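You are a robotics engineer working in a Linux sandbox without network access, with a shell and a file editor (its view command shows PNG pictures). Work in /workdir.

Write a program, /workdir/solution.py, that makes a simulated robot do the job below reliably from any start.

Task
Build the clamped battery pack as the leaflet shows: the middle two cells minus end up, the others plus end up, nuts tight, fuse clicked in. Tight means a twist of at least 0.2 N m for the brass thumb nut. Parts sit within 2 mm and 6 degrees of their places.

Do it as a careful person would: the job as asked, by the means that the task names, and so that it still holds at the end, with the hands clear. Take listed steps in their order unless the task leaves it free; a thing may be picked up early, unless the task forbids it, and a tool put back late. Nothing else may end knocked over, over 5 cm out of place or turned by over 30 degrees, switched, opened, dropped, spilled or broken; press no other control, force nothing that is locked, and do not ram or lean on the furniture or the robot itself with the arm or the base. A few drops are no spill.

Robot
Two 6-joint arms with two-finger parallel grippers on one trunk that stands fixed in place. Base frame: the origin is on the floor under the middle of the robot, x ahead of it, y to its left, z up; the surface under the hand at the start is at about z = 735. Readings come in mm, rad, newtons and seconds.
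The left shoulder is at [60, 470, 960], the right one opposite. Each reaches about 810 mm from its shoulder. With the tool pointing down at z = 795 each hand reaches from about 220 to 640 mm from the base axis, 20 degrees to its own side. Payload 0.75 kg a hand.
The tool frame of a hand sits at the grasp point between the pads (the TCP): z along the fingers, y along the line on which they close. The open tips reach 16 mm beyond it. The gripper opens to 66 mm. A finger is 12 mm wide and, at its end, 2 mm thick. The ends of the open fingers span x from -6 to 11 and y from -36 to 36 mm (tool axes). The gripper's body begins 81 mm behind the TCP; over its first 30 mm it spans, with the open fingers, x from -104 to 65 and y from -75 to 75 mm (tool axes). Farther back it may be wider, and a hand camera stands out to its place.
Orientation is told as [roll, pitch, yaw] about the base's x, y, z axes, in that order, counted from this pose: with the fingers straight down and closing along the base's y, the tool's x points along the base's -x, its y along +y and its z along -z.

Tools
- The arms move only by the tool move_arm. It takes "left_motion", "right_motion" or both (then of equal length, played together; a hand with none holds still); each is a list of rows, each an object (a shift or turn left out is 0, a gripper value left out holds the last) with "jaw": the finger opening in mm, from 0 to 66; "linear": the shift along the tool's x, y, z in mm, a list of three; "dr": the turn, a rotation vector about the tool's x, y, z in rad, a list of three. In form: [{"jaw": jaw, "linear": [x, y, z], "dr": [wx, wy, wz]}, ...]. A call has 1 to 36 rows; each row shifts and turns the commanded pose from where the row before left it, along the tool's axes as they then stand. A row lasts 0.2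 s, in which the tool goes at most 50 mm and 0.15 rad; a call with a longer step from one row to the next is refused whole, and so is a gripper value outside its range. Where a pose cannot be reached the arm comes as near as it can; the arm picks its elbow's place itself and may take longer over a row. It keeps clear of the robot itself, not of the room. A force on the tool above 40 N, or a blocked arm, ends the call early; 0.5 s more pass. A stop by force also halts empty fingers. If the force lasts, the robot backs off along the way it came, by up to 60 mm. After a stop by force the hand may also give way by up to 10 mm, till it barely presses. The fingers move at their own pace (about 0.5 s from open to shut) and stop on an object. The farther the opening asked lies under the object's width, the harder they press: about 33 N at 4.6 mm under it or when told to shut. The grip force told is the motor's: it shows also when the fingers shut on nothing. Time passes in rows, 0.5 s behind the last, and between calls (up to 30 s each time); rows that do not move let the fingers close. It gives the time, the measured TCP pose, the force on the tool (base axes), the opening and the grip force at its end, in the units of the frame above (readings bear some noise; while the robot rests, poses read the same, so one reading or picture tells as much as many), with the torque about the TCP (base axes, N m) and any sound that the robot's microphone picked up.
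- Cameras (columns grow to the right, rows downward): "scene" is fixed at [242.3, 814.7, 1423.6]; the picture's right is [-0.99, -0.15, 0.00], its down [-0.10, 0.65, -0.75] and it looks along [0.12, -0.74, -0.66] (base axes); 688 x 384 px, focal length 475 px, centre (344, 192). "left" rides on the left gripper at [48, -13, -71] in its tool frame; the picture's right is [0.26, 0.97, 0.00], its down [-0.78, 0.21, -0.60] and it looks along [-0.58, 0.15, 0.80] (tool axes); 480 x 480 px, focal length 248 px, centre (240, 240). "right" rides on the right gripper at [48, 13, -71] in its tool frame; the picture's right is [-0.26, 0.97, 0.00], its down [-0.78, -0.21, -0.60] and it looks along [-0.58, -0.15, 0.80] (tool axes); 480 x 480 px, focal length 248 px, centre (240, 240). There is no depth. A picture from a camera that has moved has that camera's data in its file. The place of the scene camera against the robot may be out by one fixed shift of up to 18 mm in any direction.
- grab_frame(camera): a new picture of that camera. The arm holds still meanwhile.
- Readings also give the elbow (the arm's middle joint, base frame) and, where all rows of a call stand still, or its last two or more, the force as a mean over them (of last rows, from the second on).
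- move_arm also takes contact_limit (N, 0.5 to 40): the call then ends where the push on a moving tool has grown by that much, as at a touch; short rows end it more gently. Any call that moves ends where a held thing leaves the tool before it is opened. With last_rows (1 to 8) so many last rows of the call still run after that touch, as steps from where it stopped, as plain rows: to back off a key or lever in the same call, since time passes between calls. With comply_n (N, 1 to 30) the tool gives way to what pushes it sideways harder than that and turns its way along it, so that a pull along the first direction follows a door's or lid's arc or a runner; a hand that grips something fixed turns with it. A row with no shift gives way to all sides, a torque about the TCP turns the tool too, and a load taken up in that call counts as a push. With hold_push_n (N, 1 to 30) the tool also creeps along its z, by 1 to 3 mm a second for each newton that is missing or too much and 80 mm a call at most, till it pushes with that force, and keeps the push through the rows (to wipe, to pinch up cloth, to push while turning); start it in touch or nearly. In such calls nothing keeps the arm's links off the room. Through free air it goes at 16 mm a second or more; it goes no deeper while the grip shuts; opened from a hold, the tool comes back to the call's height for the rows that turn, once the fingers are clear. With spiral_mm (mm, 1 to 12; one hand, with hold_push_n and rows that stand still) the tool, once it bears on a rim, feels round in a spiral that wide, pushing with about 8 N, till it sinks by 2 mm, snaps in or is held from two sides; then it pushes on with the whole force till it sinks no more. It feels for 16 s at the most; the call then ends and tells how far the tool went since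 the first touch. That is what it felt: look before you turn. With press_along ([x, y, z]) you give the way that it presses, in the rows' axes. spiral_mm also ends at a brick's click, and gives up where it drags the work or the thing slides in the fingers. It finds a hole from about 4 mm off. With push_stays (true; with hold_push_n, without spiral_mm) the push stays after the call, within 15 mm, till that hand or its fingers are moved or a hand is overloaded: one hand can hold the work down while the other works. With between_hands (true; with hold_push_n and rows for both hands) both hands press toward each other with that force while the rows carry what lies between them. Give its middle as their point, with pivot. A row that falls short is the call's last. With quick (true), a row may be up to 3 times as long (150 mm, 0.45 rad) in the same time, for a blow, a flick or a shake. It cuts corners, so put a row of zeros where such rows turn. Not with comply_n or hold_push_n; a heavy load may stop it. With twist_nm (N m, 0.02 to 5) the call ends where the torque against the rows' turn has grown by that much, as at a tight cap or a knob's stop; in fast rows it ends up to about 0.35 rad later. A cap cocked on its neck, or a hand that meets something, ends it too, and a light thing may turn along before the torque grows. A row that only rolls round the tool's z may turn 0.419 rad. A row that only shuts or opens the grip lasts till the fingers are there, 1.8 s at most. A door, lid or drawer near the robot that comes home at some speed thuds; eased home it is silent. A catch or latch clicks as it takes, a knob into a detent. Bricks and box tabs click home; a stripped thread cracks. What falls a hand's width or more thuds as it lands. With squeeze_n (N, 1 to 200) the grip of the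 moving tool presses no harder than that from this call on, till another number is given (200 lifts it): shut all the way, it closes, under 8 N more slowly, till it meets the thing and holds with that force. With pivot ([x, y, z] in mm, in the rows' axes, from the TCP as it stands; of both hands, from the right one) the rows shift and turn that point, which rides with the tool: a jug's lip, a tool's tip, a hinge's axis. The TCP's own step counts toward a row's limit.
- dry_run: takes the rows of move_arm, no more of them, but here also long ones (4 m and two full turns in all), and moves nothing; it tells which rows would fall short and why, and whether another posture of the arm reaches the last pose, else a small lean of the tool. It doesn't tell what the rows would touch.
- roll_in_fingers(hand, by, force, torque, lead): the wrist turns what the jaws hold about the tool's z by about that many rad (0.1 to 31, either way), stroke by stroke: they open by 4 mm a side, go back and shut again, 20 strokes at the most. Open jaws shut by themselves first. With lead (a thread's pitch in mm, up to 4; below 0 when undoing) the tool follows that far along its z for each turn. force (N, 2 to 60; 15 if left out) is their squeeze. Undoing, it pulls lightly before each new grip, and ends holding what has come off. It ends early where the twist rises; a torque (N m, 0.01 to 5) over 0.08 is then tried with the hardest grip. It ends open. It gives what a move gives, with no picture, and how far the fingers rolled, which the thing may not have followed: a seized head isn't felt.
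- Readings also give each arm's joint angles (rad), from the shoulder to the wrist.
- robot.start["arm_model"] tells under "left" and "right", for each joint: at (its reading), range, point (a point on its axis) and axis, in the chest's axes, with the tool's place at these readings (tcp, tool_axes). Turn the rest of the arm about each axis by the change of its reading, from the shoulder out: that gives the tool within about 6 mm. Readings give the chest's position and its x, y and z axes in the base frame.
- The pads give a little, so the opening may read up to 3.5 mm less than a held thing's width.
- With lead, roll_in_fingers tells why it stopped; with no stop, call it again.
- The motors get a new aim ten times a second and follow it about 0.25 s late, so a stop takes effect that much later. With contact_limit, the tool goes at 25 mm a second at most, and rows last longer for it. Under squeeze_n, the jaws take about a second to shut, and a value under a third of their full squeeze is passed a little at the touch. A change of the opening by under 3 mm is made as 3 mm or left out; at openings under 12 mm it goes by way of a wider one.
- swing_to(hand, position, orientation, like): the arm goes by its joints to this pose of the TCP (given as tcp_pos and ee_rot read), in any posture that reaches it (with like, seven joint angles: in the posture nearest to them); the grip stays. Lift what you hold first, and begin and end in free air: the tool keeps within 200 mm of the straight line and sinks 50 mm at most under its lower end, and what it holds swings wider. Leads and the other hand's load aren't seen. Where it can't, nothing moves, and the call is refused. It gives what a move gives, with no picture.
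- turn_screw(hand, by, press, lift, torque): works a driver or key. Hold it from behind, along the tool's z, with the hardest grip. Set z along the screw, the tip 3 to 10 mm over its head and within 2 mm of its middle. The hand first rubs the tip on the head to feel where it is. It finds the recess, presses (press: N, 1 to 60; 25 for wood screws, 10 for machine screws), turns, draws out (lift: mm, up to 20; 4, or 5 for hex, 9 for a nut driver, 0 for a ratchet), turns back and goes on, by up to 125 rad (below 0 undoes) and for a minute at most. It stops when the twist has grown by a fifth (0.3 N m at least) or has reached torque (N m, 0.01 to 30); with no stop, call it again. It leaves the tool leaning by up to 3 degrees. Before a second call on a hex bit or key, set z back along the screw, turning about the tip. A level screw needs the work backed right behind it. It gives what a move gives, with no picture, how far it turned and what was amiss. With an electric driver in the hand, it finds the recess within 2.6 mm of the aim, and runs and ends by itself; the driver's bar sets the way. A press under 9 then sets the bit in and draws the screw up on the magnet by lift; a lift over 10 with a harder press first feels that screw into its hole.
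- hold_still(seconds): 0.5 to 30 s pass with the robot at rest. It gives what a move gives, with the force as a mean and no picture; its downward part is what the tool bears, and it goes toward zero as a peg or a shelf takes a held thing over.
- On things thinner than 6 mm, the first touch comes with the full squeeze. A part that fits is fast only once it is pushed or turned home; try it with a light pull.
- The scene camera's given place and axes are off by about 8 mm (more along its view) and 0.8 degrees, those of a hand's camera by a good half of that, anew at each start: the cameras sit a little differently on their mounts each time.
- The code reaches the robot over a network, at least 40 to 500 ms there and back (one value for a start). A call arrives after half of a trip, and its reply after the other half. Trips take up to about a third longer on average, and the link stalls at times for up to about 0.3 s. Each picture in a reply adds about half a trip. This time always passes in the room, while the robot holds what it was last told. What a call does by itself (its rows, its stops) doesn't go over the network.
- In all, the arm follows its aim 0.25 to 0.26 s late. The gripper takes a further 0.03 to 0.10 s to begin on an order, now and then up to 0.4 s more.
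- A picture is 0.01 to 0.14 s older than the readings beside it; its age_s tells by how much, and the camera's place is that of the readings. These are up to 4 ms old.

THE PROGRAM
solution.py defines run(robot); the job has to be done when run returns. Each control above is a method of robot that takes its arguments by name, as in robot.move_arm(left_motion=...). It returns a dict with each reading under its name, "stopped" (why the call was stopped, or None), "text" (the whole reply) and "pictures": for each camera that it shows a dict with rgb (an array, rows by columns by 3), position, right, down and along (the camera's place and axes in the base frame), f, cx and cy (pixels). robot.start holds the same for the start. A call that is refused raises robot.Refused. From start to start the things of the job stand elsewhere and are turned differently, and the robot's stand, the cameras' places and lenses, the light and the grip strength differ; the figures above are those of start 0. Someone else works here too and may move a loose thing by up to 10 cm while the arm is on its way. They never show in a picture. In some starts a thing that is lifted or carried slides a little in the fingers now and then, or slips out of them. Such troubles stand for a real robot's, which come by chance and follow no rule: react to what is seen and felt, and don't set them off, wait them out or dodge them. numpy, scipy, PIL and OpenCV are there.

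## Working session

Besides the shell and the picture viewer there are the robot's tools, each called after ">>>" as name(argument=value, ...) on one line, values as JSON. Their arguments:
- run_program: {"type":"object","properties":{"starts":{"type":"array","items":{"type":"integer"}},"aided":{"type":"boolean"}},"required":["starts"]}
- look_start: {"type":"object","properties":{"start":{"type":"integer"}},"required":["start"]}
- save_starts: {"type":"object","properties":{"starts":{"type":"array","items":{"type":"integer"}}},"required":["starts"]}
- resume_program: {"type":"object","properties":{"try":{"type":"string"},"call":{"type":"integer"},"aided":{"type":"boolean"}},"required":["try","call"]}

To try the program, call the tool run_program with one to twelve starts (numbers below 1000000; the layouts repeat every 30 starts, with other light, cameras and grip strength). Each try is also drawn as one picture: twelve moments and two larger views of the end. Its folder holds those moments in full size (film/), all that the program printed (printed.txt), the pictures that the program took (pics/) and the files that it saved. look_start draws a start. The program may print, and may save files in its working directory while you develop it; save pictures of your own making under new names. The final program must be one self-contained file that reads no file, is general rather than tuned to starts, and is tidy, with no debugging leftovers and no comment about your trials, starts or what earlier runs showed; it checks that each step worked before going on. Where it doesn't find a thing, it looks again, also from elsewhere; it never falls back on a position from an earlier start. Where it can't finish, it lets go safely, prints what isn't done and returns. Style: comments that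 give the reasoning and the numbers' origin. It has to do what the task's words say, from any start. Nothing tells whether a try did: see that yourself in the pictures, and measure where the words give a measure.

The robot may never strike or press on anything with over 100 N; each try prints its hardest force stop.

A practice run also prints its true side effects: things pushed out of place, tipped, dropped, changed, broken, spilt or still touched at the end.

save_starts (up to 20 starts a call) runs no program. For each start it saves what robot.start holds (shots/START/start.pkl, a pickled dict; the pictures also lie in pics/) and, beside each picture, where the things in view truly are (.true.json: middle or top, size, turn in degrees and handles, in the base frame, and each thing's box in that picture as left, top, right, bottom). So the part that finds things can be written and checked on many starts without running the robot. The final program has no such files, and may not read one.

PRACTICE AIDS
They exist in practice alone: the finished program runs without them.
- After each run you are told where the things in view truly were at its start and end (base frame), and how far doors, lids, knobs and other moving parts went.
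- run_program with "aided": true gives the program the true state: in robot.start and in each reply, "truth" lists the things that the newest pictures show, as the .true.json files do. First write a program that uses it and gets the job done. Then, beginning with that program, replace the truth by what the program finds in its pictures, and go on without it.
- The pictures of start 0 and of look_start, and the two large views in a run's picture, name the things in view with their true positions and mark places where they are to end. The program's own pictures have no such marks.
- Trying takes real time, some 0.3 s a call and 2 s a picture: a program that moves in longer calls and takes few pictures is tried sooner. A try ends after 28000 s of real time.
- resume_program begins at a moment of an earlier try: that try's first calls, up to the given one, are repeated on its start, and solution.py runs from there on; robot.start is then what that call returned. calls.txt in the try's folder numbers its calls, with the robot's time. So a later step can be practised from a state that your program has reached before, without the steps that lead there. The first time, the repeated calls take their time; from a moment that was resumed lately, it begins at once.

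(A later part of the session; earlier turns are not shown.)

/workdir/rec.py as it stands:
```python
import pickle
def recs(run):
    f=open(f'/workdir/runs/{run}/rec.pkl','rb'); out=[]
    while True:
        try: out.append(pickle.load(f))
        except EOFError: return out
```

>>> resume_program(try="034_start20", call=620, aided=true)

```text
start 20: the program ran to its end; ended at 2098 s after 499 calls; force stops 0; side effects: none; picture: runs/036_start20/film.png
truly, at the start (base frame, mm): pack base middle [381.0, 89.0, 786.0], turned 153.0 degrees; narrow copper plate middle [374.0, 371.0, 749.0], turned -104.0 degrees; wide copper plate middle [362.0, 323.0, 749.0], turned -104.0 degrees; wide copper plate middle [346.0, 256.0, 749.0], turned -104.0 degrees; narrow copper plate middle [333.0, 204.0, 749.0], turned -104.0 degrees; lower cell frame middle [476.0, 285.0, 741.0], turned -82.0 degrees; pack cell middle [335.0, -57.0, 771.0], turned -74.0 degrees; pack cell middle [387.0, -86.0, 771.0], turned -74.0 degrees; pack cell middle [358.0, -137.0, 771.0], turned -74.0 degrees; pack cell middle [376.0, -45.0, 771.0], turned -74.0 degrees; pack cell middle [347.0, -97.0, 771.0], turned -74.0 degrees; pack cell middle [399.0, -126.0, 771.0], turned -74.0 degrees; spacer sleeve middle [543.0, 4.0, 758.0], turned 124.0 degrees; spacer sleeve middle [500.0, -101.0, 758.0], turned -101.0 degrees; upper cell frame middle [606.0, 278.0, 740.0], turned -84.0 degrees; terminal plate middle [580.0, 105.0, 744.0], turned -89.0 degrees
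truly, at the end (base frame, mm): pack base middle [337.0, 66.0, 786.0], turned 82.0 degrees; lower cell frame middle [337.0, 65.0, 755.0], turned -98.0 degrees; pack cell middle [325.0, 67.0, 781.0], turned -131.0 degrees; pack cell middle [321.0, 44.0, 781.0], turned 7.0 degrees; pack cell middle [328.0, 90.0, 781.0], turned -82.0 degrees; spacer sleeve middle [344.0, 115.0, 784.0], turned 74.0 degrees; upper cell frame middle [336.0, 65.0, 811.0], turned 82.0 degrees; terminal plate middle [336.0, 66.0, 827.0], turned 82.0 degrees; brass thumb nut middle [329.0, 17.0, 833.0], turned -79.0 degrees; brass thumb nut middle [344.0, 116.0, 832.0], turned 6.0 degrees; yellow fuse middle [336.0, 66.0, 843.0], turned 84.0 degrees; lens spray middle [415.0, 490.0, 779.0], turned -90.0 degrees; swab tube middle [415.0, 425.0, 773.0], turned -90.0 degrees; colour filter middle [347.0, 460.0, 751.0], turned -90.0 degrees; grease pot middle [347.0, 530.0, 753.0], turned -90.0 degrees; dust blower middle [415.0, 560.0, 779.0], turned -90.0 degrees
truly, parts that move: blue shipping box inner wall turns from 90 (shut) to 0 (open) degrees: -0 at the start, -0 to -0 on the way, -0 at the end; blue shipping box left front ear turns from 90 (shut) to 0 (open) degrees: -0 at the start, -0 to -0 on the way, -0 at the end; blue shipping box wall top turns from 90 (shut) to 0 (open) degrees: -0 at the start, -0 to -0 on the way, -0 at the end; blue shipping box front wall turns from 90 (shut) to 0 (open) degrees: -0 at the start, -0 to -0 on the way, -0 at the end; blue shipping box left side turns from 90 (shut) to 0 (open) degrees: 0 at the start, 0 to 0 on the way, 0 at the end
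849  RECOVER a nut does not get tight
Trouble: a nut does not get tight.
988  RECOVER a nut does not get tight
Trouble: a nut does not get tight.
calls 1119 cpu 14 ['154736'] 4080364
```

```bash
cd /workdir; grep -v "  pack \|  land\|  grip" runs/036_start20/log.txt | cut -c1-210
```

```text
 620      0 STEP 17 
 630   1239   twist 5.14 4 F [-2.,4.,11.] [2.4,1.9,-1.5]
 631   1240  turn [-50.,0.,96.2] [336.5,66.4] 90
 637   1252   twist 5.14 9 F [1.,-0.,11.] [3.5,2.5,-1.1]
 638   1252  turn [-50.,0.,95.4] [336.2,66.4] 90
 644   1264   twist 5.14 6 F [-0.,-1.,13.] [3.6,2.5,-1.2]
 645   1265  turn [-50.,0.,94.5] [335.9,66.8] 90
 651   1276   twist 5.14 6 F [-4.,6.,10.] [3.3,2.3,-0.8]
 652   1278  turn [-50.,0.,93.7] [336.1,66.7] 90
 662   1295   twist 5.14 4 F [1.,-3.,16.] [1.6,1.7,-1.]
 663   1296  turn [-50.,0.,92.9] [336.,66.9] 90
 672   1313   twist 5.14 5 F [2.,-2.,15.] [2.4,1.7,-1.6]
 673   1314  turn [-50.,0.,92.1] [335.5,66.9] 89
 682   1330   twist 4.95 3 F [1.,0.,13.] [3.5,3.5,-1.1]
 683   1331  turn [-50.,0.,91.3] [335.9,66.9] 89
 693   1358   twist 5.14 4 F [2.,-3.,16.] [3.1,3.7,-1.4]
 694   1359  turn [50.,0.,96.2] [335.6,66.5] 89
 704   1377   twist 5.14 8 F [2.,-2.,11.] [2.6,3.1,-1.2]
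 705   1378  turn [50.,0.,95.4] [336.2,67.4] 90
 711   1389   twist 5.14 1 F [-2.,2.,9.] [2.8,2.5,-1.5]
 712   1390  turn [50.,0.,94.5] [336.1,67.3] 90
 718   1402   twist 5.14 1 F [-4.,4.,11.] [3.3,3.1,-1.8]
 719   1403  turn [50.,0.,93.7] [336.2,67.5] 90
 725   1414   twist 5.14 7 F [-3.,4.,9.] [2.4,3.,-2.4]
 726   1415  turn [50.,0.,92.9] [336.2,67.8] 90
 732   1426   twist 5.14 5 F [-2.,2.,8.] [2.7,3.3,-1.9]
 733   1427  turn [50.,0.,92.1] [336.3,67.7] 90
 739   1439   twist 4.96 0 F [-1.,2.,9.] [3.1,4.1,-2.5]
 740   1440  turn [50.,0.,91.3] [336.1,67.9] 90
 748   1462   line z108.7 [1.1,-1.3,0.7] F [-6.3,4.9,6.2]
 750   1466  hold left [0.6,-2.6,-1.8] F [-1.,1.4,20.3] q [5.8,4.2,23.1,-10.,-9.,3.2]
 772   1504   twist 3.69 5 6 6 1 0 7 7 5 3 7 10 22 30 F [6.,11.,12.] [-5.3,-0.8,-1.3]
 773   1505  turn [-50.,0.,91.] [335.6,66.3] 90
 775   1508  letup [337.5,115.7,844.] F [-1.,1.4,20.3]
 783   1531   line z108.5 [1.5,2.,2.2] F [-3.8,-4.,4.9]
 785   1535  hold right [2.9,3.,-0.3] F [0.8,2.,18.8] q [8.8,5.7,19.5,-8.1,-6.3,5.2]
 807   1571   twist 3.41 13 14 17 21 34 25 1 24 39 25 20 24 F [-1.,5.,7.] [2.7,12.8,-1.6]
 808   1572  turn [50.,0.,91.] [335.5,67.9] 89
 820   1589   twist 1.13 24 36 15 10 F [-6.,-0.,7.] [-9.4,-2.1,-0.7]
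 821   1590  turn [50.,0.,91.] [336.9,67.6] 88
 831   1602   twist 0.84 17 16 15 F [-4.,-2.,6.] [-8.3,-5.4,-0.1]
 832   1604  turn [50.,0.,91.] [336.8,67.5] 88
 842   1617   twist 0.84 38 27 16 F [-4.,-2.,1.] [-7.7,-6.1,-0.]
 843   1618  turn [50.,0.,91.] [336.9,67.7] 88
 845   1621  letup [339.9,19.8,845.2] F [0.8,2.,18.8]
 849   1629  RECOVER a nut does not get tight
 855   1646  FINDPACK [0.4,0.4,0.4,-0.1,0.1,0.2]
 862   1666   line z109.1 [1.5,0.9,-0.1] F [-5.6,-5.4,4.9]
 864   1670  hold right [1.3,2.5,-2.4] F [0.9,0.3,18.9] q [8.9,5.7,19.5,-8.1,-6.2,5.2]
 879   1697   twist 1.40 28 8 30 17 33 F [9.,-4.,7.] [2.5,4.,-1.2]
 880   1698  turn [50.,0.,91.] [337.,67.4] 88
 890   1711   twist 0.85 28 21 11 F [-2.,-4.,6.] [-7.3,-4.7,-0.1]
 891   1712  turn [50.,0.,91.] [336.9,67.7] 88
 909   1735   twist 2.83 30 15 26 18 33 15 30 9 34 33 F [-1.,3.,9.] [-2.8,9.8,-2.4]
 910   1736  turn [50.,0.,91.] [336.6,67.5] 88
 912   1739  letup [336.1,21.6,843.7] F [0.9,0.3,18.9]
 920   1761   line z108.1 [2.1,-1.4,1.2] F [-4.9,3.8,6.3]
 922   1765  hold left [2.4,-2.9,-1.5] F [-2.,3.,22.] q [5.5,4.4,22.6,-11.5,-9.3,3.8]
 933   1787   twist 0.82 25 35 40 F [6.,3.,8.] [8.2,-5.,-0.5]
 934   1788  turn [-50.,0.,91.] [337.4,67.3] 87
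 946   1804   twist 0.84 11 12 30 F [6.,3.,9.] [6.7,-5.2,-0.1]
 947   1805  turn [-50.,0.,91.] [337.1,66.9] 86
 960   1823   twist 1.12 23 11 20 30 F [-0.,3.,5.] [-5.1,0.9,-1.8]
 961   1824  turn [-50.,0.,91.] [335.7,66.4] 85
 981   1851   twist 3.14 4 22 23 33 22 31 9 24 27 12 17 F [-3.,-5.,9.] [-9.5,-5.4,-4.5]
 982   1852  turn [-50.,0.,91.] [335.7,66.6] 85
 984   1855  letup [341.,115.5,843.6] F [-2.,3.,22.]
 988   1864  RECOVER a nut does not get tight
 995   1887  FINDPACK [1.2,-0.5,0.5,-0.,0.3,-0.2]
1001   1906   line z108.0 [1.2,-1.8,1.5] F [-6.5,3.1,6.4]
1003   1910  hold left [1.9,-3.,-1.4] F [0.2,0.3,20.6] q [5.4,4.5,22.5,-11.5,-9.4,3.8]
1014   1933   twist 0.84 25 28 15 F [3.,-0.,9.] [7.3,-5.,-0.5]
1015   1934  turn [-50.,0.,91.] [336.5,67.] 85
1026   1948   twist 0.84 34 28 18 F [9.,9.,10.] [7.8,-4.5,-0.3]
1027   1949  turn [-50.,0.,91.] [335.2,67.] 84
1036   1961   twist 0.84 32 21 15 F [4.,0.,8.] [7.3,-4.8,-0.5]
1037   1962  turn [-50.,0.,91.] [334.9,67.2] 83
1048   1976   twist 0.55 28 32 F [4.,3.,7.] [4.7,-1.5,-0.6]
1049   1978  turn [-50.,0.,91.] [334.6,67.2] 82
1051   1981  letup [342.5,115.2,843.6] F [0.2,0.3,20.6]
1053   1987 TIGHT True
1053   1987 STEP 18 
1053   1987  pick fuse [656.2,-136.8,739.5] right cost 10.59 w 28.60 lean 36 to [334.3,67.1,827.6]
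1059   1997   held True fuse:0.92/0.78 [0.1,-0.1,1.6,0.2,-0.9,0.1]
1060   1999   picked True fuse:0.92/0.78 [0.8,0.4,-1.6]
1061   1999   held True fuse:0.94/0.78 [0.,-0.,0.,-0.4,-0.,-0.3]
1061   1999   vantage [29.7,4.2,0.]
1065   2015   held True fuse:0.81/0.82 [-0.1,0.1,-0.1,2.3,0.,1.1]
1065   2015   miss [-4.7,29.5,40.5] [0.9,0.2,-2.3]
1068   2018   held True fuse:0.82/0.82 [-0.,0.,-0.1,0.3,-0.,0.2]
1068   2018   miss [1.1,0.8,40.2] [0.1,-0.2,-0.6]
1072   2025   push 0.00 [1.3,-0.1,13.] F [-1.4,-3.,-0.2] 
1073   2025   held True fuse:0.84/0.82 [0.1,0.,-0.1,-0.,0.,0.1]
1073   2025   miss [0.8,0.5,12.9] [0.6,-0.2,0.]
1078   2034   push 0.00 [-0.7,0.9,10.1] F [1.6,12.5,-1.5] 
1079   2034   held True fuse:0.89/0.68 [0.1,-0.,-0.1,0.4,0.,0.3]
1079   2034   miss [-0.7,0.8,10.] [0.6,-0.2,-0.7]
1084   2042   push 0.00 [-0.8,1.,11.7] F [-0.2,-3.8,-0.9] 
1085   2042   held True fuse:0.89/0.77 [0.1,-0.,-0.1,0.5,0.1,0.7]
1085   2042   miss [-0.5,1.3,11.6] [0.6,0.1,-0.8]
1089   2049   push 0.00 [-0.7,0.5,11.6] F [-0.2,1.4,-1.5] 
1090   2049   held True fuse:0.95/0.78 [0.2,0.,-0.2,-0.1,0.2,-0.5]
1090   2049   miss [-0.9,0.8,11.6] [0.7,0.5,0.1]
1095   2057   push 0.00 [0.,-0.4,12.1] F [-0.2,-0.4,-1.6] 
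1096   2057   held True fuse:0.89/0.79 [-0.2,0.,0.,-0.2,-0.1,-0.1]
1096   2057   miss [0.1,-0.6,12.3] [0.3,-0.1,0.1]
1103   2068   push 0.00 [0.8,0.1,11.] F [1.1,9.3,-2.1] 
1104   2068   held True fuse:0.89/0.79 [-0.,-0.,0.,0.1,-0.,-0.1]
1104   2068   miss [0.5,0.1,11.] [0.3,0.2,-0.2]
1105   2070   line z115.8 [0.2,0.1,4.1] F [-0.1,3.1,7.8]
1106   2072   push -5.00 [0.4,-0.,7.8] F [0.7,5.,10.2] 
1107   2074   push -3.00 [0.6,-0.1,7.9] F [-1.2,0.,10.2] 
1108   2076   push -10.00 [0.5,-0.2,7.7] F [-4.5,-2.8,19.7] 
1109   2078   push -17.00 [0.7,-0.2,7.6] F [-4.5,-5.6,26.5] 
1110   2080 NOTE heard move_arm snap
1110   2080   push -24.00 [-0.1,-0.2,-0.5] F [-1.3,-0.9,30.9] snap
1111   2081   push 0.00 [0.,-0.3,-0.3] F [-1.2,1.9,1.7] snap
1114   2085   offset fuse fuse:0.94/0.58 [-0.2,0.6,1.] [0.,-0.3,2.4]
1114   2085 STEP 19 
```

View /workdir/runs/036_start20/film.png

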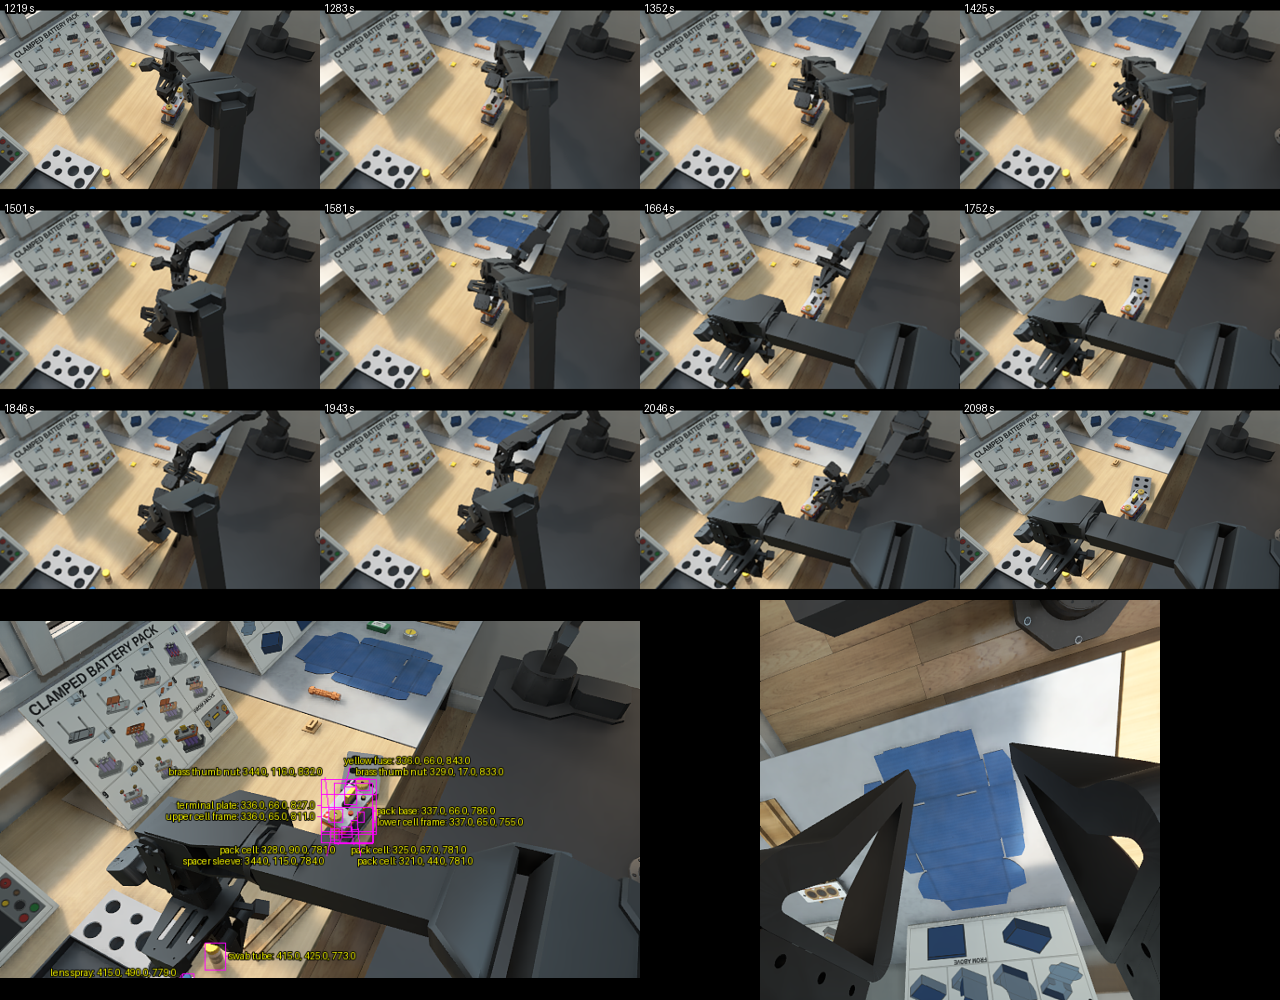

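```bash
cd /workdir; ls runs/036_start20 runs/036_start20/pics | head -30; ls -l --time-style=full-iso runs/036_start20/pics/*.png | awk '{print $7,$9}' | cut -c1-8,19- | sed -n '1~4p' | head -20; python3 - <<'E'
from rec import *
rs=recs('036_start20')
for n,name,kw,rep in rs:
    if 795<=n<=806 or 815<=n<=819: print(n,name,rep.get('t'),rep.get('left_wrist_torque'),rep.get('left_grasp_force'),rep.get('left_gripper_width'),rep.get('left_ft_force'),rep.get('right_ft_force'))
print(rs[180][3]['text'])
E
```

```text
runs/036_start20:
calls.txt
ck17.pkl
ck18.pkl
ck19.pkl
ck20.pkl
film
film.png
log.txt
pics
printed.txt
rec.pkl
solution.py

runs/036_start20/pics:
1009_right.json
1009_right.png
1023_right.json
1023_right.png
1053_left.json
1053_left.png
1056_left.json
1056_left.png
1068_right.json
1068_right.png
1078_right.json
1078_right.png
1091_right.json
1091_right.png
1101_right.json
00:00:00 runs/036_start20/pics/1009_right.png
00:00:00 runs/036_start20/pics/1068_right.png
00:00:00 runs/036_start20/pics/1118_right.png
00:00:00 runs/036_start20/pics/1130_right.png
00:00:00 runs/036_start20/pics/1153_right.png
00:00:00 runs/036_start20/pics/673_left.png
00:00:00 runs/036_start20/pics/700_left.png
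00:00:00 runs/036_start20/pics/742_left.png
00:00:00 runs/036_start20/pics/776_left.png
00:00:00 runs/036_start20/pics/845_left.png
00:00:00 runs/036_start20/pics/910_left.png
00:00:00 runs/036_start20/pics/952_left.png
795 move_arm 1555.4 [0.14, 0.03, 0.13] 28.7 23.1 [-1.5, -0.1, 8.5] [0.2, 2.6, 17.9]
796 move_arm 1556.7 [0.12, 0.08, 0.14] 28.3 23.1 [-1.6, 0.1, 8.3] [1.0, 1.2, 18.0]
797 move_arm 1558.0 [0.11, 0.02, 0.17] 28.0 23.1 [-0.9, 1.2, 7.0] [-0.1, 1.9, 18.5]
798 move_arm 1559.3 [0.01, -0.11, 0.21] 27.9 23.1 [-2.8, 2.7, 6.6] [0.0, 1.3, 18.4]
799 move_arm 1560.6 [-0.14, 0.02, 0.34] 28.3 23.1 [-2.0, 0.7, 6.0] [0.2, 1.5, 18.2]
800 move_arm 1561.9 [0.22, -0.04, 0.25] 28.1 23.1 [-1.1, 0.3, 5.1] [1.0, 1.2, 19.3]
801 move_arm 1563.2 [0.2, 0.11, 0.01] 28.0 23.4 [1.3, -3.0, 6.2] [-0.4, 1.2, 18.7]
802 move_arm 1564.6 [-0.16, -0.08, 0.24] 28.2 23.1 [-2.1, 2.8, 4.1] [-0.2, -0.5, 16.4]
803 move_arm 1565.9 [0.17, 0.13, 0.39] 28.2 23.1 [1.6, -3.6, 10.0] [-0.7, 0.6, 18.1]
804 move_arm 1567.2 [-0.02, -0.17, 0.25] 27.8 22.8 [-2.2, 3.6, 9.6] [-0.6, 2.1, 18.8]
805 move_arm 1568.5 [0.23, 0.27, 0.2] 28.5 22.4 [-1.4, 3.9, 5.6] [1.1, 0.9, 14.6]
806 move_arm 1569.8 [0.16, 0.06, 0.24] 28.2 22.1 [-0.6, 4.8, 6.6] [0.6, 0.2, 18.1]
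815 move_arm 1582.5 [-0.05, 0.1, -0.01] 27.8 23.4 [-0.6, 0.0, 8.1] [-1.4, 1.1, 17.7]
816 move_arm 1583.8 [0.1, 0.07, 0.24] 27.8 22.8 [0.0, 1.2, 7.2] [0.5, 0.4, 18.9]
817 move_arm 1585.1 [0.0, 0.03, 0.36] 27.5 22.8 [-1.9, -0.1, 3.0] [0.6, 1.3, 18.3]
818 move_arm 1586.4 [-0.05, -0.14, 0.15] 28.0 22.4 [-2.2, -2.6, 7.2] [0.2, 1.7, 18.9]
819 move_arm 1587.7 [-0.01, -0.05, 0.1] 28.3 20.8 [-5.7, -0.4, 6.7] [-0.1, 1.9, 18.3]
t: 1561.9
left_tcp_pos: [337.5, 113.8, 849.9]
left_ee_rot: [-0.025, 0.01, -0.005]
left_ft_force: [-1.1, 0.3, 5.1]
left_mean force: [-0.93, 0.31, 4.54]
left_wrist_torque: [0.22, -0.04, 0.25]
left_gripper_width: 23.1
left_grasp_force: 28.1
left_joint angles: [0.899, 0.473, 0.0, 1.623, 0.028, 1.035, 0.88]
left_elbow: [178.0, 322.0, 1200.0]
right_tcp_pos: [343.6, 4.5, 852.8]
right_ee_rot: [0.07, -1.136, 1.292]
right_ft_force: [1.0, 1.2, 19.3]
right_mean force: [-0.01, 1.38, 18.37]
right_wrist_torque: [0.29, -0.04, -0.01]
right_gripper_width: 0.0
right_grasp_force: 21.6
right_joint angles: [0.876, 0.569, 0.0, 1.951, -0.813, -0.63, 0.518]
right_elbow: [195.0, -307.1, 1180.9]
left joints allow a turn about the tool's z of: [3.84, -2.094]
chest position: [-0.3, 0.1, 959.9]
chest axes: [[1.0, 0.0, 0.0002], [0.0, 1.0, 0.0001], [-0.0002, -0.0001, 1.0]]
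```

```bash
cd /workdir; tail -qn1 runs/034_start2*/printed.txt runs/033_start1*/printed.txt; tail -qn1 runs/034_start2*/calls.txt; free -m; nproc; cat src/d_*.py
```

```text
calls 1068 cpu 244 ['536344'] 4080364
calls 1389 cpu 221 ['488704'] 4080364
calls 1242 cpu 243 ['498536'] 4080364
calls 1373 cpu 262 ['489764'] 4080364
calls 655 cpu 233 ['521068'] 4080364
calls 462 cpu 194 ['489120'] 4080364
calls 62 cpu 108 ['441968'] 4080364
calls 548 cpu 199 ['717772'] 4080364
calls 549 cpu 190 ['447876'] 4080364
calls 587 cpu 231 ['720600'] 4080364
calls 537 cpu 178 ['716928'] 4080364
calls 656 cpu 226 ['709096'] 4080364
1068 2238.8 s grab_frame
1389 2459.6 s move_arm
1242 2482.9 s move_arm
1373 2698.4 s move_arm
655 1234.3 s grab_frame
462 974.1 s grab_frame
               total        used        free      shared  buff/cache   available
Mem:            3984         326        3685          13         194        3658
Swap:              0           0           0
2


# ---------------------------------------------------------------------------
# Vision.  A part is found by its colour and outline, then its edges are
# fitted to the picture to a fraction of a pixel.
# ---------------------------------------------------------------------------
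SIGHT_RANGE = 470.0       # farther off, a pixel covers 2 mm and the small parts blur
MAP_PITCH = 2.0
MAP = np.stack(np.meshgrid(*(np.arange(*span, MAP_PITCH) for span in BENCH), indexing='ij'), -1)


class Fit:
    """A shape's pose in a camera's frame, and what the picture alone says about it."""

    def __init__(self, view, place, slope, misfit, share, shown):
        self.arm, self.joints, self.place = view.arm, view.joints, place
        self.share = share       # of the edges that should show, so many were found
        self.shown = shown       # of all edges that face the camera, so many are not hidden
        self.merit = share - np.abs(misfit).mean() / 2
        basis, self.root = np.linalg.qr(slope)
        self.offset = basis.T @ misfit

    def misfit(self, place):
        """Six numbers, in standard deviations, for how badly another pose would match the picture."""
        return self.root @ unstep(inv(self.place) @ place) - self.offset

    @property
    def pose(self):
        return self.arm.camera_at(self.joints, self.arm.errors) @ self.place


def good(fit, share=0.8, shown=0.4):
    return fit is not None and fit.share > share and fit.shown > shown


def best_of(fits):
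    return max((fit for fit in fits if fit), key=lambda fit: fit.merit, default=None)


class View:
    """One picture of a hand camera."""

    def __init__(self, picture, arm, hiding=(1, -1)):
        self.picture, self.rgb, self.focal = picture, picture['rgb'], picture['f']
        self.centre = np.array([picture['cx'], picture['cy']]) - 0.5
        self.arm, self.joints, self.jaw = arm, arm.joints, arm.jaw
        self.smooth = cv2.GaussianBlur(self.rgb.astype('f4'), (0, 0), 0.6)
        self.covered, self.colours, self.images = np.zeros(self.rgb.shape[:2], 'u1'), {}, {}
        for corners in finger_hulls(self.jaw) if arm.mount is not None else ():
            if np.sign(corners[:, 1].mean()) in hiding:
                self.cover(carry(inv(arm.mount), corners), 3)

    @property
    def camera(self):
        return self.arm.camera_at(self.joints, self.arm.errors)

    def cover(self, points, margin):
        """Leave out what a convex thing with these corners (camera frame) covers."""
        cv2.fillConvexPoly(self.covered, self.hull(points), 1)
        cv2.polylines(self.covered, [self.hull(points)], True, 1, 2 * margin)

    def hull(self, points):
        return cv2.convexHull(np.clip(self.pixels(points), -3000, 3000).round().astype('i4'))

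    def pixels(self, points):
        return points[..., :2] / np.maximum(points[..., 2:], 1) * self.focal + self.centre

    def shows(self, pixels):
        inside = ((pixels > 3) & (pixels < np.array(self.covered.shape[::-1]) - 4)).all(-1)
        column, row = np.moveaxis(np.where(inside[..., None], pixels + 0.5, 0).astype(int), -1, 0)
        return inside & (self.covered[row, column] == 0)

    def faces(self, point):
        seen = carry(inv(self.camera), point)
        return norm(seen) < SIGHT_RANGE and np.abs(seen[:2]).max() < seen[2] * 1.1

    def outline(self, shape, place, blockers=()):
        """The edge samples that should show: points, pixels, normals in the picture, and weights."""
        eye = inv(place)[:3, 3]
        points, tangents, weights = shape.samples(eye)
        seen = carry(place, points)
        pixels = self.pixels(seen)
        keep = self.shows(pixels) & (seen[:, 2] > 10) & ~shape.hides(points, eye)
        for other, at in blockers:
            keep &= ~other.hides(carry(inv(at), seen), inv(at)[:3, 3], 0.3)
        along = unit(self.pixels(carry(place, points + 0.1 * tangents)) - pixels)
        return points[keep], pixels[keep], along[keep, ::-1] * (1, -1), weights[keep]

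    def edge_images(self, shape):
        """The channels in which to look for a shape's edges, and the grain of those.

        The grain is the edge's direction at each pixel, as cosine and sine of twice its angle; it fades where there is none.
        """
        copper = shape in PLATES
        if copper not in self.images:
            # Brightness and two colour differences.  Copper has dark sides and reflections, so there the hue counts most.
            image = cv2.transform(self.smooth, np.array([[.33, .34, .33], [1, -1, 0], [.4, .4, -.8]], 'f4'))
            if copper:
                image = np.dstack([image[..., :2] / 2, 200 * image[..., 1] / (self.smooth[..., :2].sum(2) + 20)])
            blurred = cv2.GaussianBlur(image, (0, 0), 1.0)
            across, down = cv2.Sobel(blurred, -1, 1, 0) / 8, cv2.Sobel(blurred, -1, 0, 1) / 8
            xx, yy, xy = (across ** 2).sum(2), (down ** 2).sum(2), (across * down).sum(2)
            self.images[copper] = image, np.dstack([xx - yy, 2 * xy]) * ((1 - self.covered) / (xx + yy + 6))[..., None]
        return self.images[copper]

    def seek_edges(self, shape, pixels, normals, reach):
        """Offset and contrast of the most likely edge within `reach` pixels along each normal."""
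        offsets = np.arange(-2 * reach - 3, 2 * reach + 4) * 0.5
        profile = 0
        for aside in (-1, 0, 1):
            at = (pixels + normals[:, ::-1] * (aside, -aside))[:, None] + normals[:, None] * offsets[:, None]
            profile = profile + cv2.remap(self.edge_images(shape)[0], at.astype('f4'), None, cv2.INTER_CUBIC,
                                          borderMode=cv2.BORDER_REPLICATE) / 3
        rise, offsets = norm(profile[:, 2:] - profile[:, :-2], axis=2), offsets[2:-2]
        peak = (rise[:, 1:-1] >= rise[:, :-2]) & (rise[:, 1:-1] > rise[:, 2:])
        score = peak * np.sqrt(rise[:, 1:-1]) * np.exp(-0.7 * (offsets / reach) ** 2)
        rows, best = np.arange(len(pixels)), score.argmax(1)
        before, top, after = (rise[rows, best + k] for k in range(3))
        found = score[rows, best] > 0
        return found * (offsets[best] + 0.25 * (before - after) / np.minimum(before - 2 * top + after, -1e-6)), found * top

    def fit(self, shape, guess, prior, blockers=(), reaches=(4, 3, 2, 2)):
        """Move a shape from a guess (camera frame) till its edges lie on the picture's.  None if too little shows."""
        place = guess
        for reach in reaches:
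            points, pixels, normals, weights = self.outline(shape, place, blockers)
            if len(points) < 10:
                return None
            offsets, contrast = self.seek_edges(shape, pixels, normals, reach)
            goals = (pixels * normals).sum(1) + offsets
            for turn in range(4):
                seen = carry(place, points)
                misfit = goals - (self.pixels(seen) * normals).sum(1)
                slope = np.c_[normals, -(normals * seen[:, :2]).sum(1) / seen[:, 2]] * self.focal / seen[:, 2:]
                slope = slope @ place[:3, :3]
                # Faint edges and outliers count less.  Neighbours err alike, hence all of 0.8 px a sample.
                trust = np.sqrt(weights / (1 + 25 / (contrast ** 2 + 1e-9)) / (1 + (4 * misfit / reach) ** 2)) / 0.8
                slope = np.c_[slope, np.cross(points, slope)] * trust[:, None]
                if turn < 3:
                    place = place @ step(np.linalg.solve(slope.T @ slope + prior, slope.T @ (misfit * trust)
                                                         - prior @ unstep(inv(guess) @ place)))
        found = weights @ ((np.abs(misfit) < 1) & (contrast > 4))
        whole = shape.samples(inv(place)[:3, 3])[2].sum()
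        return Fit(self, place, slope, misfit * trust, found / weights.sum(), weights.sum() / whole)

    def match(self, shape, places, blockers=()):
        """For many nearby poses (camera frame): how well the picture's edges run along the shape's."""
        points, _, normals, weights = self.outline(shape, places[len(places) // 2], blockers)
        if len(points) < 10:
            return np.zeros(len(places))
        wanted = np.c_[normals[:, 0] ** 2 - normals[:, 1] ** 2, 2 * normals.prod(1)] * (weights / weights.sum())[:, None]
        return np.concatenate([(self.sample(self.edge_images(shape)[1], part, points) * wanted).sum((1, 2))
                               for part in np.array_split(places, len(places) // 4000 + 1)])

    def sample(self, image, places, points):
        seen = points @ np.swapaxes(places[:, :3, :3], 1, 2) + places[:, None, :3, 3]
        return cv2.remap(image, self.pixels(seen).astype('f4'), None, cv2.INTER_LINEAR)

    def sight(self, shape, guess, span, sink=1.0, lean=0.005, blockers=()):
        """Fit a thing that rests within `span` mm of a pose (base frame).

        Its height and tilt are taken as known to `sink` mm and `lean` rad.
        """
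        camera, middle = inv(self.camera), carry(guess, shape.middle)
        still = shape.ends == 0 and abs(guess[2, 2]) > 0.9
        across = np.linspace(-span, span, 13)
        turns = [0] if still else np.linspace(-1, 1, 7) * min(0.2, span / norm(shape.middle - shape.skin, axis=1).max())
        tries = grid(across, across, sink * np.array([-1.5, 0, 1.5] if sink > 3 else [0]), turns)
        places = camera @ pose(tries[:, :3] + middle, about(2, tries[:, 3])) @ pose(-middle) @ guess
        scores, fits = self.match(shape, places, [(other, camera @ at) for other, at in blockers]), []
        # From close by the steps span several pixels, and the best of them may put an edge on its neighbour.
        for _ in range(4 if norm(carry(camera, middle)) < 200 else 1):
            best = scores.argmax()
            fits.append(self.refine(shape, self.camera @ places[best], spread((span, span, sink), (lean, lean, 0.1)),
                                    blockers, (6, 4, 3, 2, 2) if sink > 3 else (3, 2, 2)))
            if good(fits[-1], 0.93, 0):
                break
            scores[norm(tries[:, :2] - tries[best, :2], axis=1) < span / 5] = -1
        return best_of(fits)

    def refine(self, shape, guess, prior, blockers, reaches=(3, 2, 2)):
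        """Fit a thing from a close guess.  The guess, its prior and the blockers are in the base frame."""
        camera, axes = inv(self.camera), np.kron(np.eye(2), guess[:3, :3])
        return self.fit(shape, camera @ guess, axes.T @ prior @ axes, [(other, camera @ at) for other, at in blockers], reaches)

    def sight_held(self, shape, grip, doubt, blockers=()):
        """Fit the thing in the fingers.

        Between flat pads it can only shift along x and z and turn about y; `doubt` gives by about how much.
        """
        # A finger hides some of it only where the thing or the camera stands out past that finger.
        across = np.append(carry(grip, shape.skin)[:, 1], self.arm.mount[1, 3])
        view = View(self.picture, self.arm, [side for side in (1, -1) if (side * across).max() > self.jaw / 2 + 2])
        camera, pitches = inv(self.camera), (0.8, 0.8, 0.02)
        tries = grid(*(np.arange(-n, n + 1) * pitch for n, pitch in zip(3 * (np.array(doubt) // pitches), pitches)))
        places = camera @ self.arm.hand_at(self.joints) @ pose(np.insert(tries[:, :2], 1, 0, 1), about(1, tries[:, 2])) @ grip
        blockers = [(other, camera @ at) for other, at in blockers]
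        # Where the picture leaves it open, the thing has most likely not moved.
        place = places[(view.match(shape, places, blockers) - 0.015 * norm(tries / doubt, axis=1)).argmax()]
        slope = jacobian(lambda six: unstep(grip @ step(six) @ inv(grip)), np.zeros(6))[1]
        skew = 0.06 if shape is FUSE else 0.008       # the fuse's ends are too narrow for the pads to square it
        return view.fit(shape, place, slope.T @ spread((doubt[0], 0.3, doubt[1] / 2), (skew, doubt[2] / 2, skew)) @ slope,
                        blockers, (3, 2, 2))

    def tint(self):
        """Log of red over green, of blue over green, and of brightness, each against the bench's wood."""
        red, green, blue = np.moveaxis(np.log(self.smooth + 4) - self.arm.wood, -1, 0)
        return red - green, blue - green, (red + green + blue) / 3

    def colour(self, name):
        """1 where a pixel has this colour, -1 where not.  Limits lie between the parts' measured tints."""
        if not self.colours:
            red, blue, bright = self.tint
            glare = self.smooth[..., 0] > 246        # on copper and brass, red saturates first
            self.colours = {'wood': (np.abs(red) < 0.075) & (np.abs(blue) < 0.11) & (bright > -0.8),
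                            'grey': (blue > 0.13) & (blue < 0.42) & (red < -0.03),
                            'white': (blue > 0.06) & (blue < 0.42) & (red < 0.03) & (bright > -0.35),
                            'purple': blue > 0.48,
                            'orange': (red > 0.13) & (blue < 0) | glare & (blue < 0.12),
                            'yellow': (blue < -0.2) & (red < 0.22) | glare & (red < 0)}
        return (2 * self.colours[name].astype('f4') - 1) * (1 - self.covered)

    def overhead(self, image, z):
        """An image of this picture laid on the MAP, as if all in it lay so high over the bench."""
        (left, front), size = MAP[0, 0], MAP.shape[1::-1]
        plane = inv(self.camera)[:3] @ [[0, MAP_PITCH, left], [MAP_PITCH, 0, front], [0, 0, TABLE + z], [0, 0, 1]]
        lens = np.c_[np.eye(3, 2) * self.focal, [*self.centre, 1]]
        eye, along = self.camera[:3, 3], self.camera[:3, 2]
        x, y, z = MAP[:, :1, 0] - eye[0], MAP[:1, :, 1] - eye[1], TABLE - eye[2]
        near = (x ** 2 + z ** 2 < SIGHT_RANGE ** 2 - y ** 2) & (x * along[0] + z * along[2] > 30 - y * along[1])
        return cv2.warpPerspective(image, lens @ plane, size, flags=cv2.INTER_LINEAR | cv2.WARP_INVERSE_MAP) * near

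    def bare(self):
        """Where on the MAP this picture shows bare bench: the colour of wood, and no edges near."""
        shade = cv2.GaussianBlur(self.tint[2], (0, 0), 1.0)
        rough = np.hypot(cv2.Sobel(shade, -1, 1, 0), cv2.Sobel(shade, -1, 0, 1)) / 8 > 0.035
        plain = (self.colour('wood') > 0) & ~rough
        return self.overhead(cv2.erode(plain.astype('f4'), np.ones((5, 5))), 0) > 0.9

    def clear_of(self, things):
        """1 where the picture shows none of these things, else 0."""
        clear = np.ones(self.covered.shape, 'u1')
        for thing in things:
            for corners in thing.shape.hulls:
                seen = carry(inv(self.camera) @ thing.pose, corners)
                if seen[:, 2].min() > 10:
                    cv2.fillConvexPoly(clear, self.hull(seen), 0)
        return clear

    def candidates(self, stance, known):
        """Poses on the bench where a stance's pattern of colour shows, the best first."""
        clear = self.clear_of(known)
        layers = [(self.overhead(self.colour(name) * clear, z), points, weight)
                  for name, z, points, weight in stance.pattern]
        scores, yaws = np.zeros((2, *MAP.shape[:2]))
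        for yaw in [0] if stance.round else np.arange(0, math.pi, (5 if stance.shape in SLABS else 10) * DEG):
            score = 0
            for layer, points, weight in layers:
                cells = np.round(points @ rot(Z * yaw)[:2, :2].T / MAP_PITCH).astype(int)
                half = np.abs(cells).max()
                padded, (rows, columns) = np.pad(layer, half), layer.shape
                score = score + sum(padded[i:i + rows, j:j + columns] for i, j in cells + half) * (weight / len(cells))
            yaws[score > scores] = yaw
            scores = np.maximum(score, scores)
        found = []
        while len(found) < 8 and scores.max() > 0.4:
            best = np.unravel_index(scores.argmax(), scores.shape)
            found.append(flat(*MAP[best], TABLE, yaws[best]))
            scores[norm(MAP - MAP[best], axis=2) < (40 if stance.shape in SLABS else 14)] = 0
        return found

    def polarity(self, at, blockers):
        """Above 0 where a cell at this pose has its black band at the minus end, below 0 where at the other."""
        place = inv(self.camera) @ at
        eye = inv(place)[:3, 3]
        facing = math.atan2(eye[1], eye[0]) + np.linspace(-0.8, 0.8, 9)
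        votes = 0
        for z, way in ((4.5, -1), (60.5, 1)):
            points = np.c_[9 * np.cos(facing), 9 * np.sin(facing), np.full(9, z)]
            seen = carry(place, points)
            keep = self.shows(self.pixels(seen))
            for other, where in blockers:
                keep &= ~other.hides(carry(inv(where) @ at, points), inv(where)[:3] @ self.camera[:, 3], 1)
            wide = min(4, 6 * self.focal * norm(eye[:2]) / norm(seen[4]) ** 2)       # the band, in pixels
            votes += way * wide * keep @ self.sample(self.colour('purple'), place[None], points)[0] / 9
        return votes

    def likeness(self, stance, at):
        """How well the picture shows a stance's pattern at this pose: 1 is perfect."""
        place = (inv(self.camera) @ at)[None]
        return sum(weight * self.sample(self.colour(name), place, np.insert(points, 2, z, axis=1)).mean()
                   for name, z, points, weight in stance.pattern)


def find_mount(views, sign):
    """The camera's pose in the hand frame, from the fingers at several openings."""
    along, right = unit(np.array([-0.578, 0.152 * sign, 0.802])), np.array([0.256 * sign, 0.967, 0])   # from the task
    right = unit(right - along * (along @ right))
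    told = inv(pose((48, -13 * sign, -71), np.c_[right, np.cross(along, right), along])) @ TCP_TO_HAND
    hand = told
    for span in (17, 2):
        places = hand @ pose(grid(*[np.linspace(-span, span, 21)] * 3))
        hand = places[sum(view.match(finger_edges(view.jaw), places) for view in views).argmax()]
    fits = [view.fit(finger_edges(view.jaw), hand, spread(5, 0.05)) for view in views]
    if min(fit.share if fit else 0 for fit in fits) < 0.5:
        raise Trouble('the fingers do not show clearly')
    # The mount's turn is told to about a third of a degree, its place only to several mm.
    misfit = lambda six: np.concatenate([unstep(inv(told) @ hand @ step(six)) / np.repeat([6, 0.006], 3)]
                                        + [fit.misfit(hand @ step(six)) for fit in fits])
    off, slope = jacobian(misfit, np.zeros(6))
    return inv(hand @ step(-np.linalg.lstsq(slope, off, rcond=None)[0]))


def find_wood(views):
    """The bench's colour in one camera: most of what it sees of the middle of the bench is bare wood."""
    samples = []
    for view in views:
        seen = carry(inv(view.camera), grid(np.arange(280, 620, 10), np.arange(0, 350, 10), [TABLE]))
        column, row = view.pixels(seen)[view.shows(view.pixels(seen)) & (seen[:, 2] > 10)].round().astype(int).T
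        samples.append(view.smooth[row, column])
    return np.median(np.log(np.vstack(samples) + 4), 0)


def calibrate(arms, stays):
    """Fit the arms' errors to all sightings.

    A stay is a thing with the fits made while it stood untouched.  It stands
    level at a known height, so only its place and turn on the bench are free.
    """
    fits = [fit for stay in stays for fit in stay.fits]
    owner = np.array([k for k, stay in enumerate(stays) for _ in stay.fits])
    camera = np.array([arms.index(fit.arm) for fit in fits])
    joints, roots, offsets, undo = (np.array(list(map(get, fits))) for get in (
        lambda f: f.joints, lambda f: f.root, lambda f: f.offset, lambda f: inv(f.place)))

    def misfits(error, move):
        cameras = np.zeros((len(fits), 4, 4))
        for k, arm in enumerate(arms):
            cameras[camera == k] = arm.camera_at(joints[camera == k], arm.errors + error)
        poses = np.array([stay.pose for stay in stays])
        poses = pose(poses[:, :3, 3] + (*move[:2], 0), rot(Z * move[2]) @ poses[:, :3, :3])
        return (roots @ unstep(undo @ inv(cameras) @ poses[owner])[..., None])[..., 0] - offsets

    count = len(ERROR_SPREAD)
    for _ in range(5):
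        off, slope = jacobian(lambda v: misfits(v[:count], v[count:]).ravel(), np.zeros(count + 3))
        off, slope = off.reshape(-1, 6), slope.reshape(len(fits), 6, -1)
        badness = (off ** 2).sum(1)
        trust = 1 / np.sqrt(1 + badness / max(12, 2 * np.median(badness)))      # a wrong match must not count
        full = np.zeros((len(fits), 6, 2 * count + 3 * len(stays)))
        for row, part, k, j in zip(full, slope, camera, owner):
            row[:, k * count:(k + 1) * count], row[:, 2 * count + 3 * j:][:, :3] = part[:, :count], part[:, count:]
        full = (full * trust[:, None, None]).reshape(6 * len(fits), -1)
        hold = np.r_[ERROR_SPREAD, ERROR_SPREAD, np.tile([50, 50, 0.1], len(stays))] ** -2.0
        known = np.r_[arms[0].errors, arms[1].errors, np.zeros(3 * len(stays))]
        change = -np.linalg.solve(full.T @ full + np.diag(hold), full.T @ (off * trust[:, None]).ravel() + hold * known)
        for k, arm in enumerate(arms):
            arm.errors = arm.errors + change[k * count:(k + 1) * count]
        for stay, (x, y, yaw) in zip(stays, change[2 * count:].reshape(-1, 3)):
            stay.pose = pose(stay.pose[:3, 3] + (x, y, 0), rot(Z * yaw) @ stay.pose[:3, :3])
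    return badness
```

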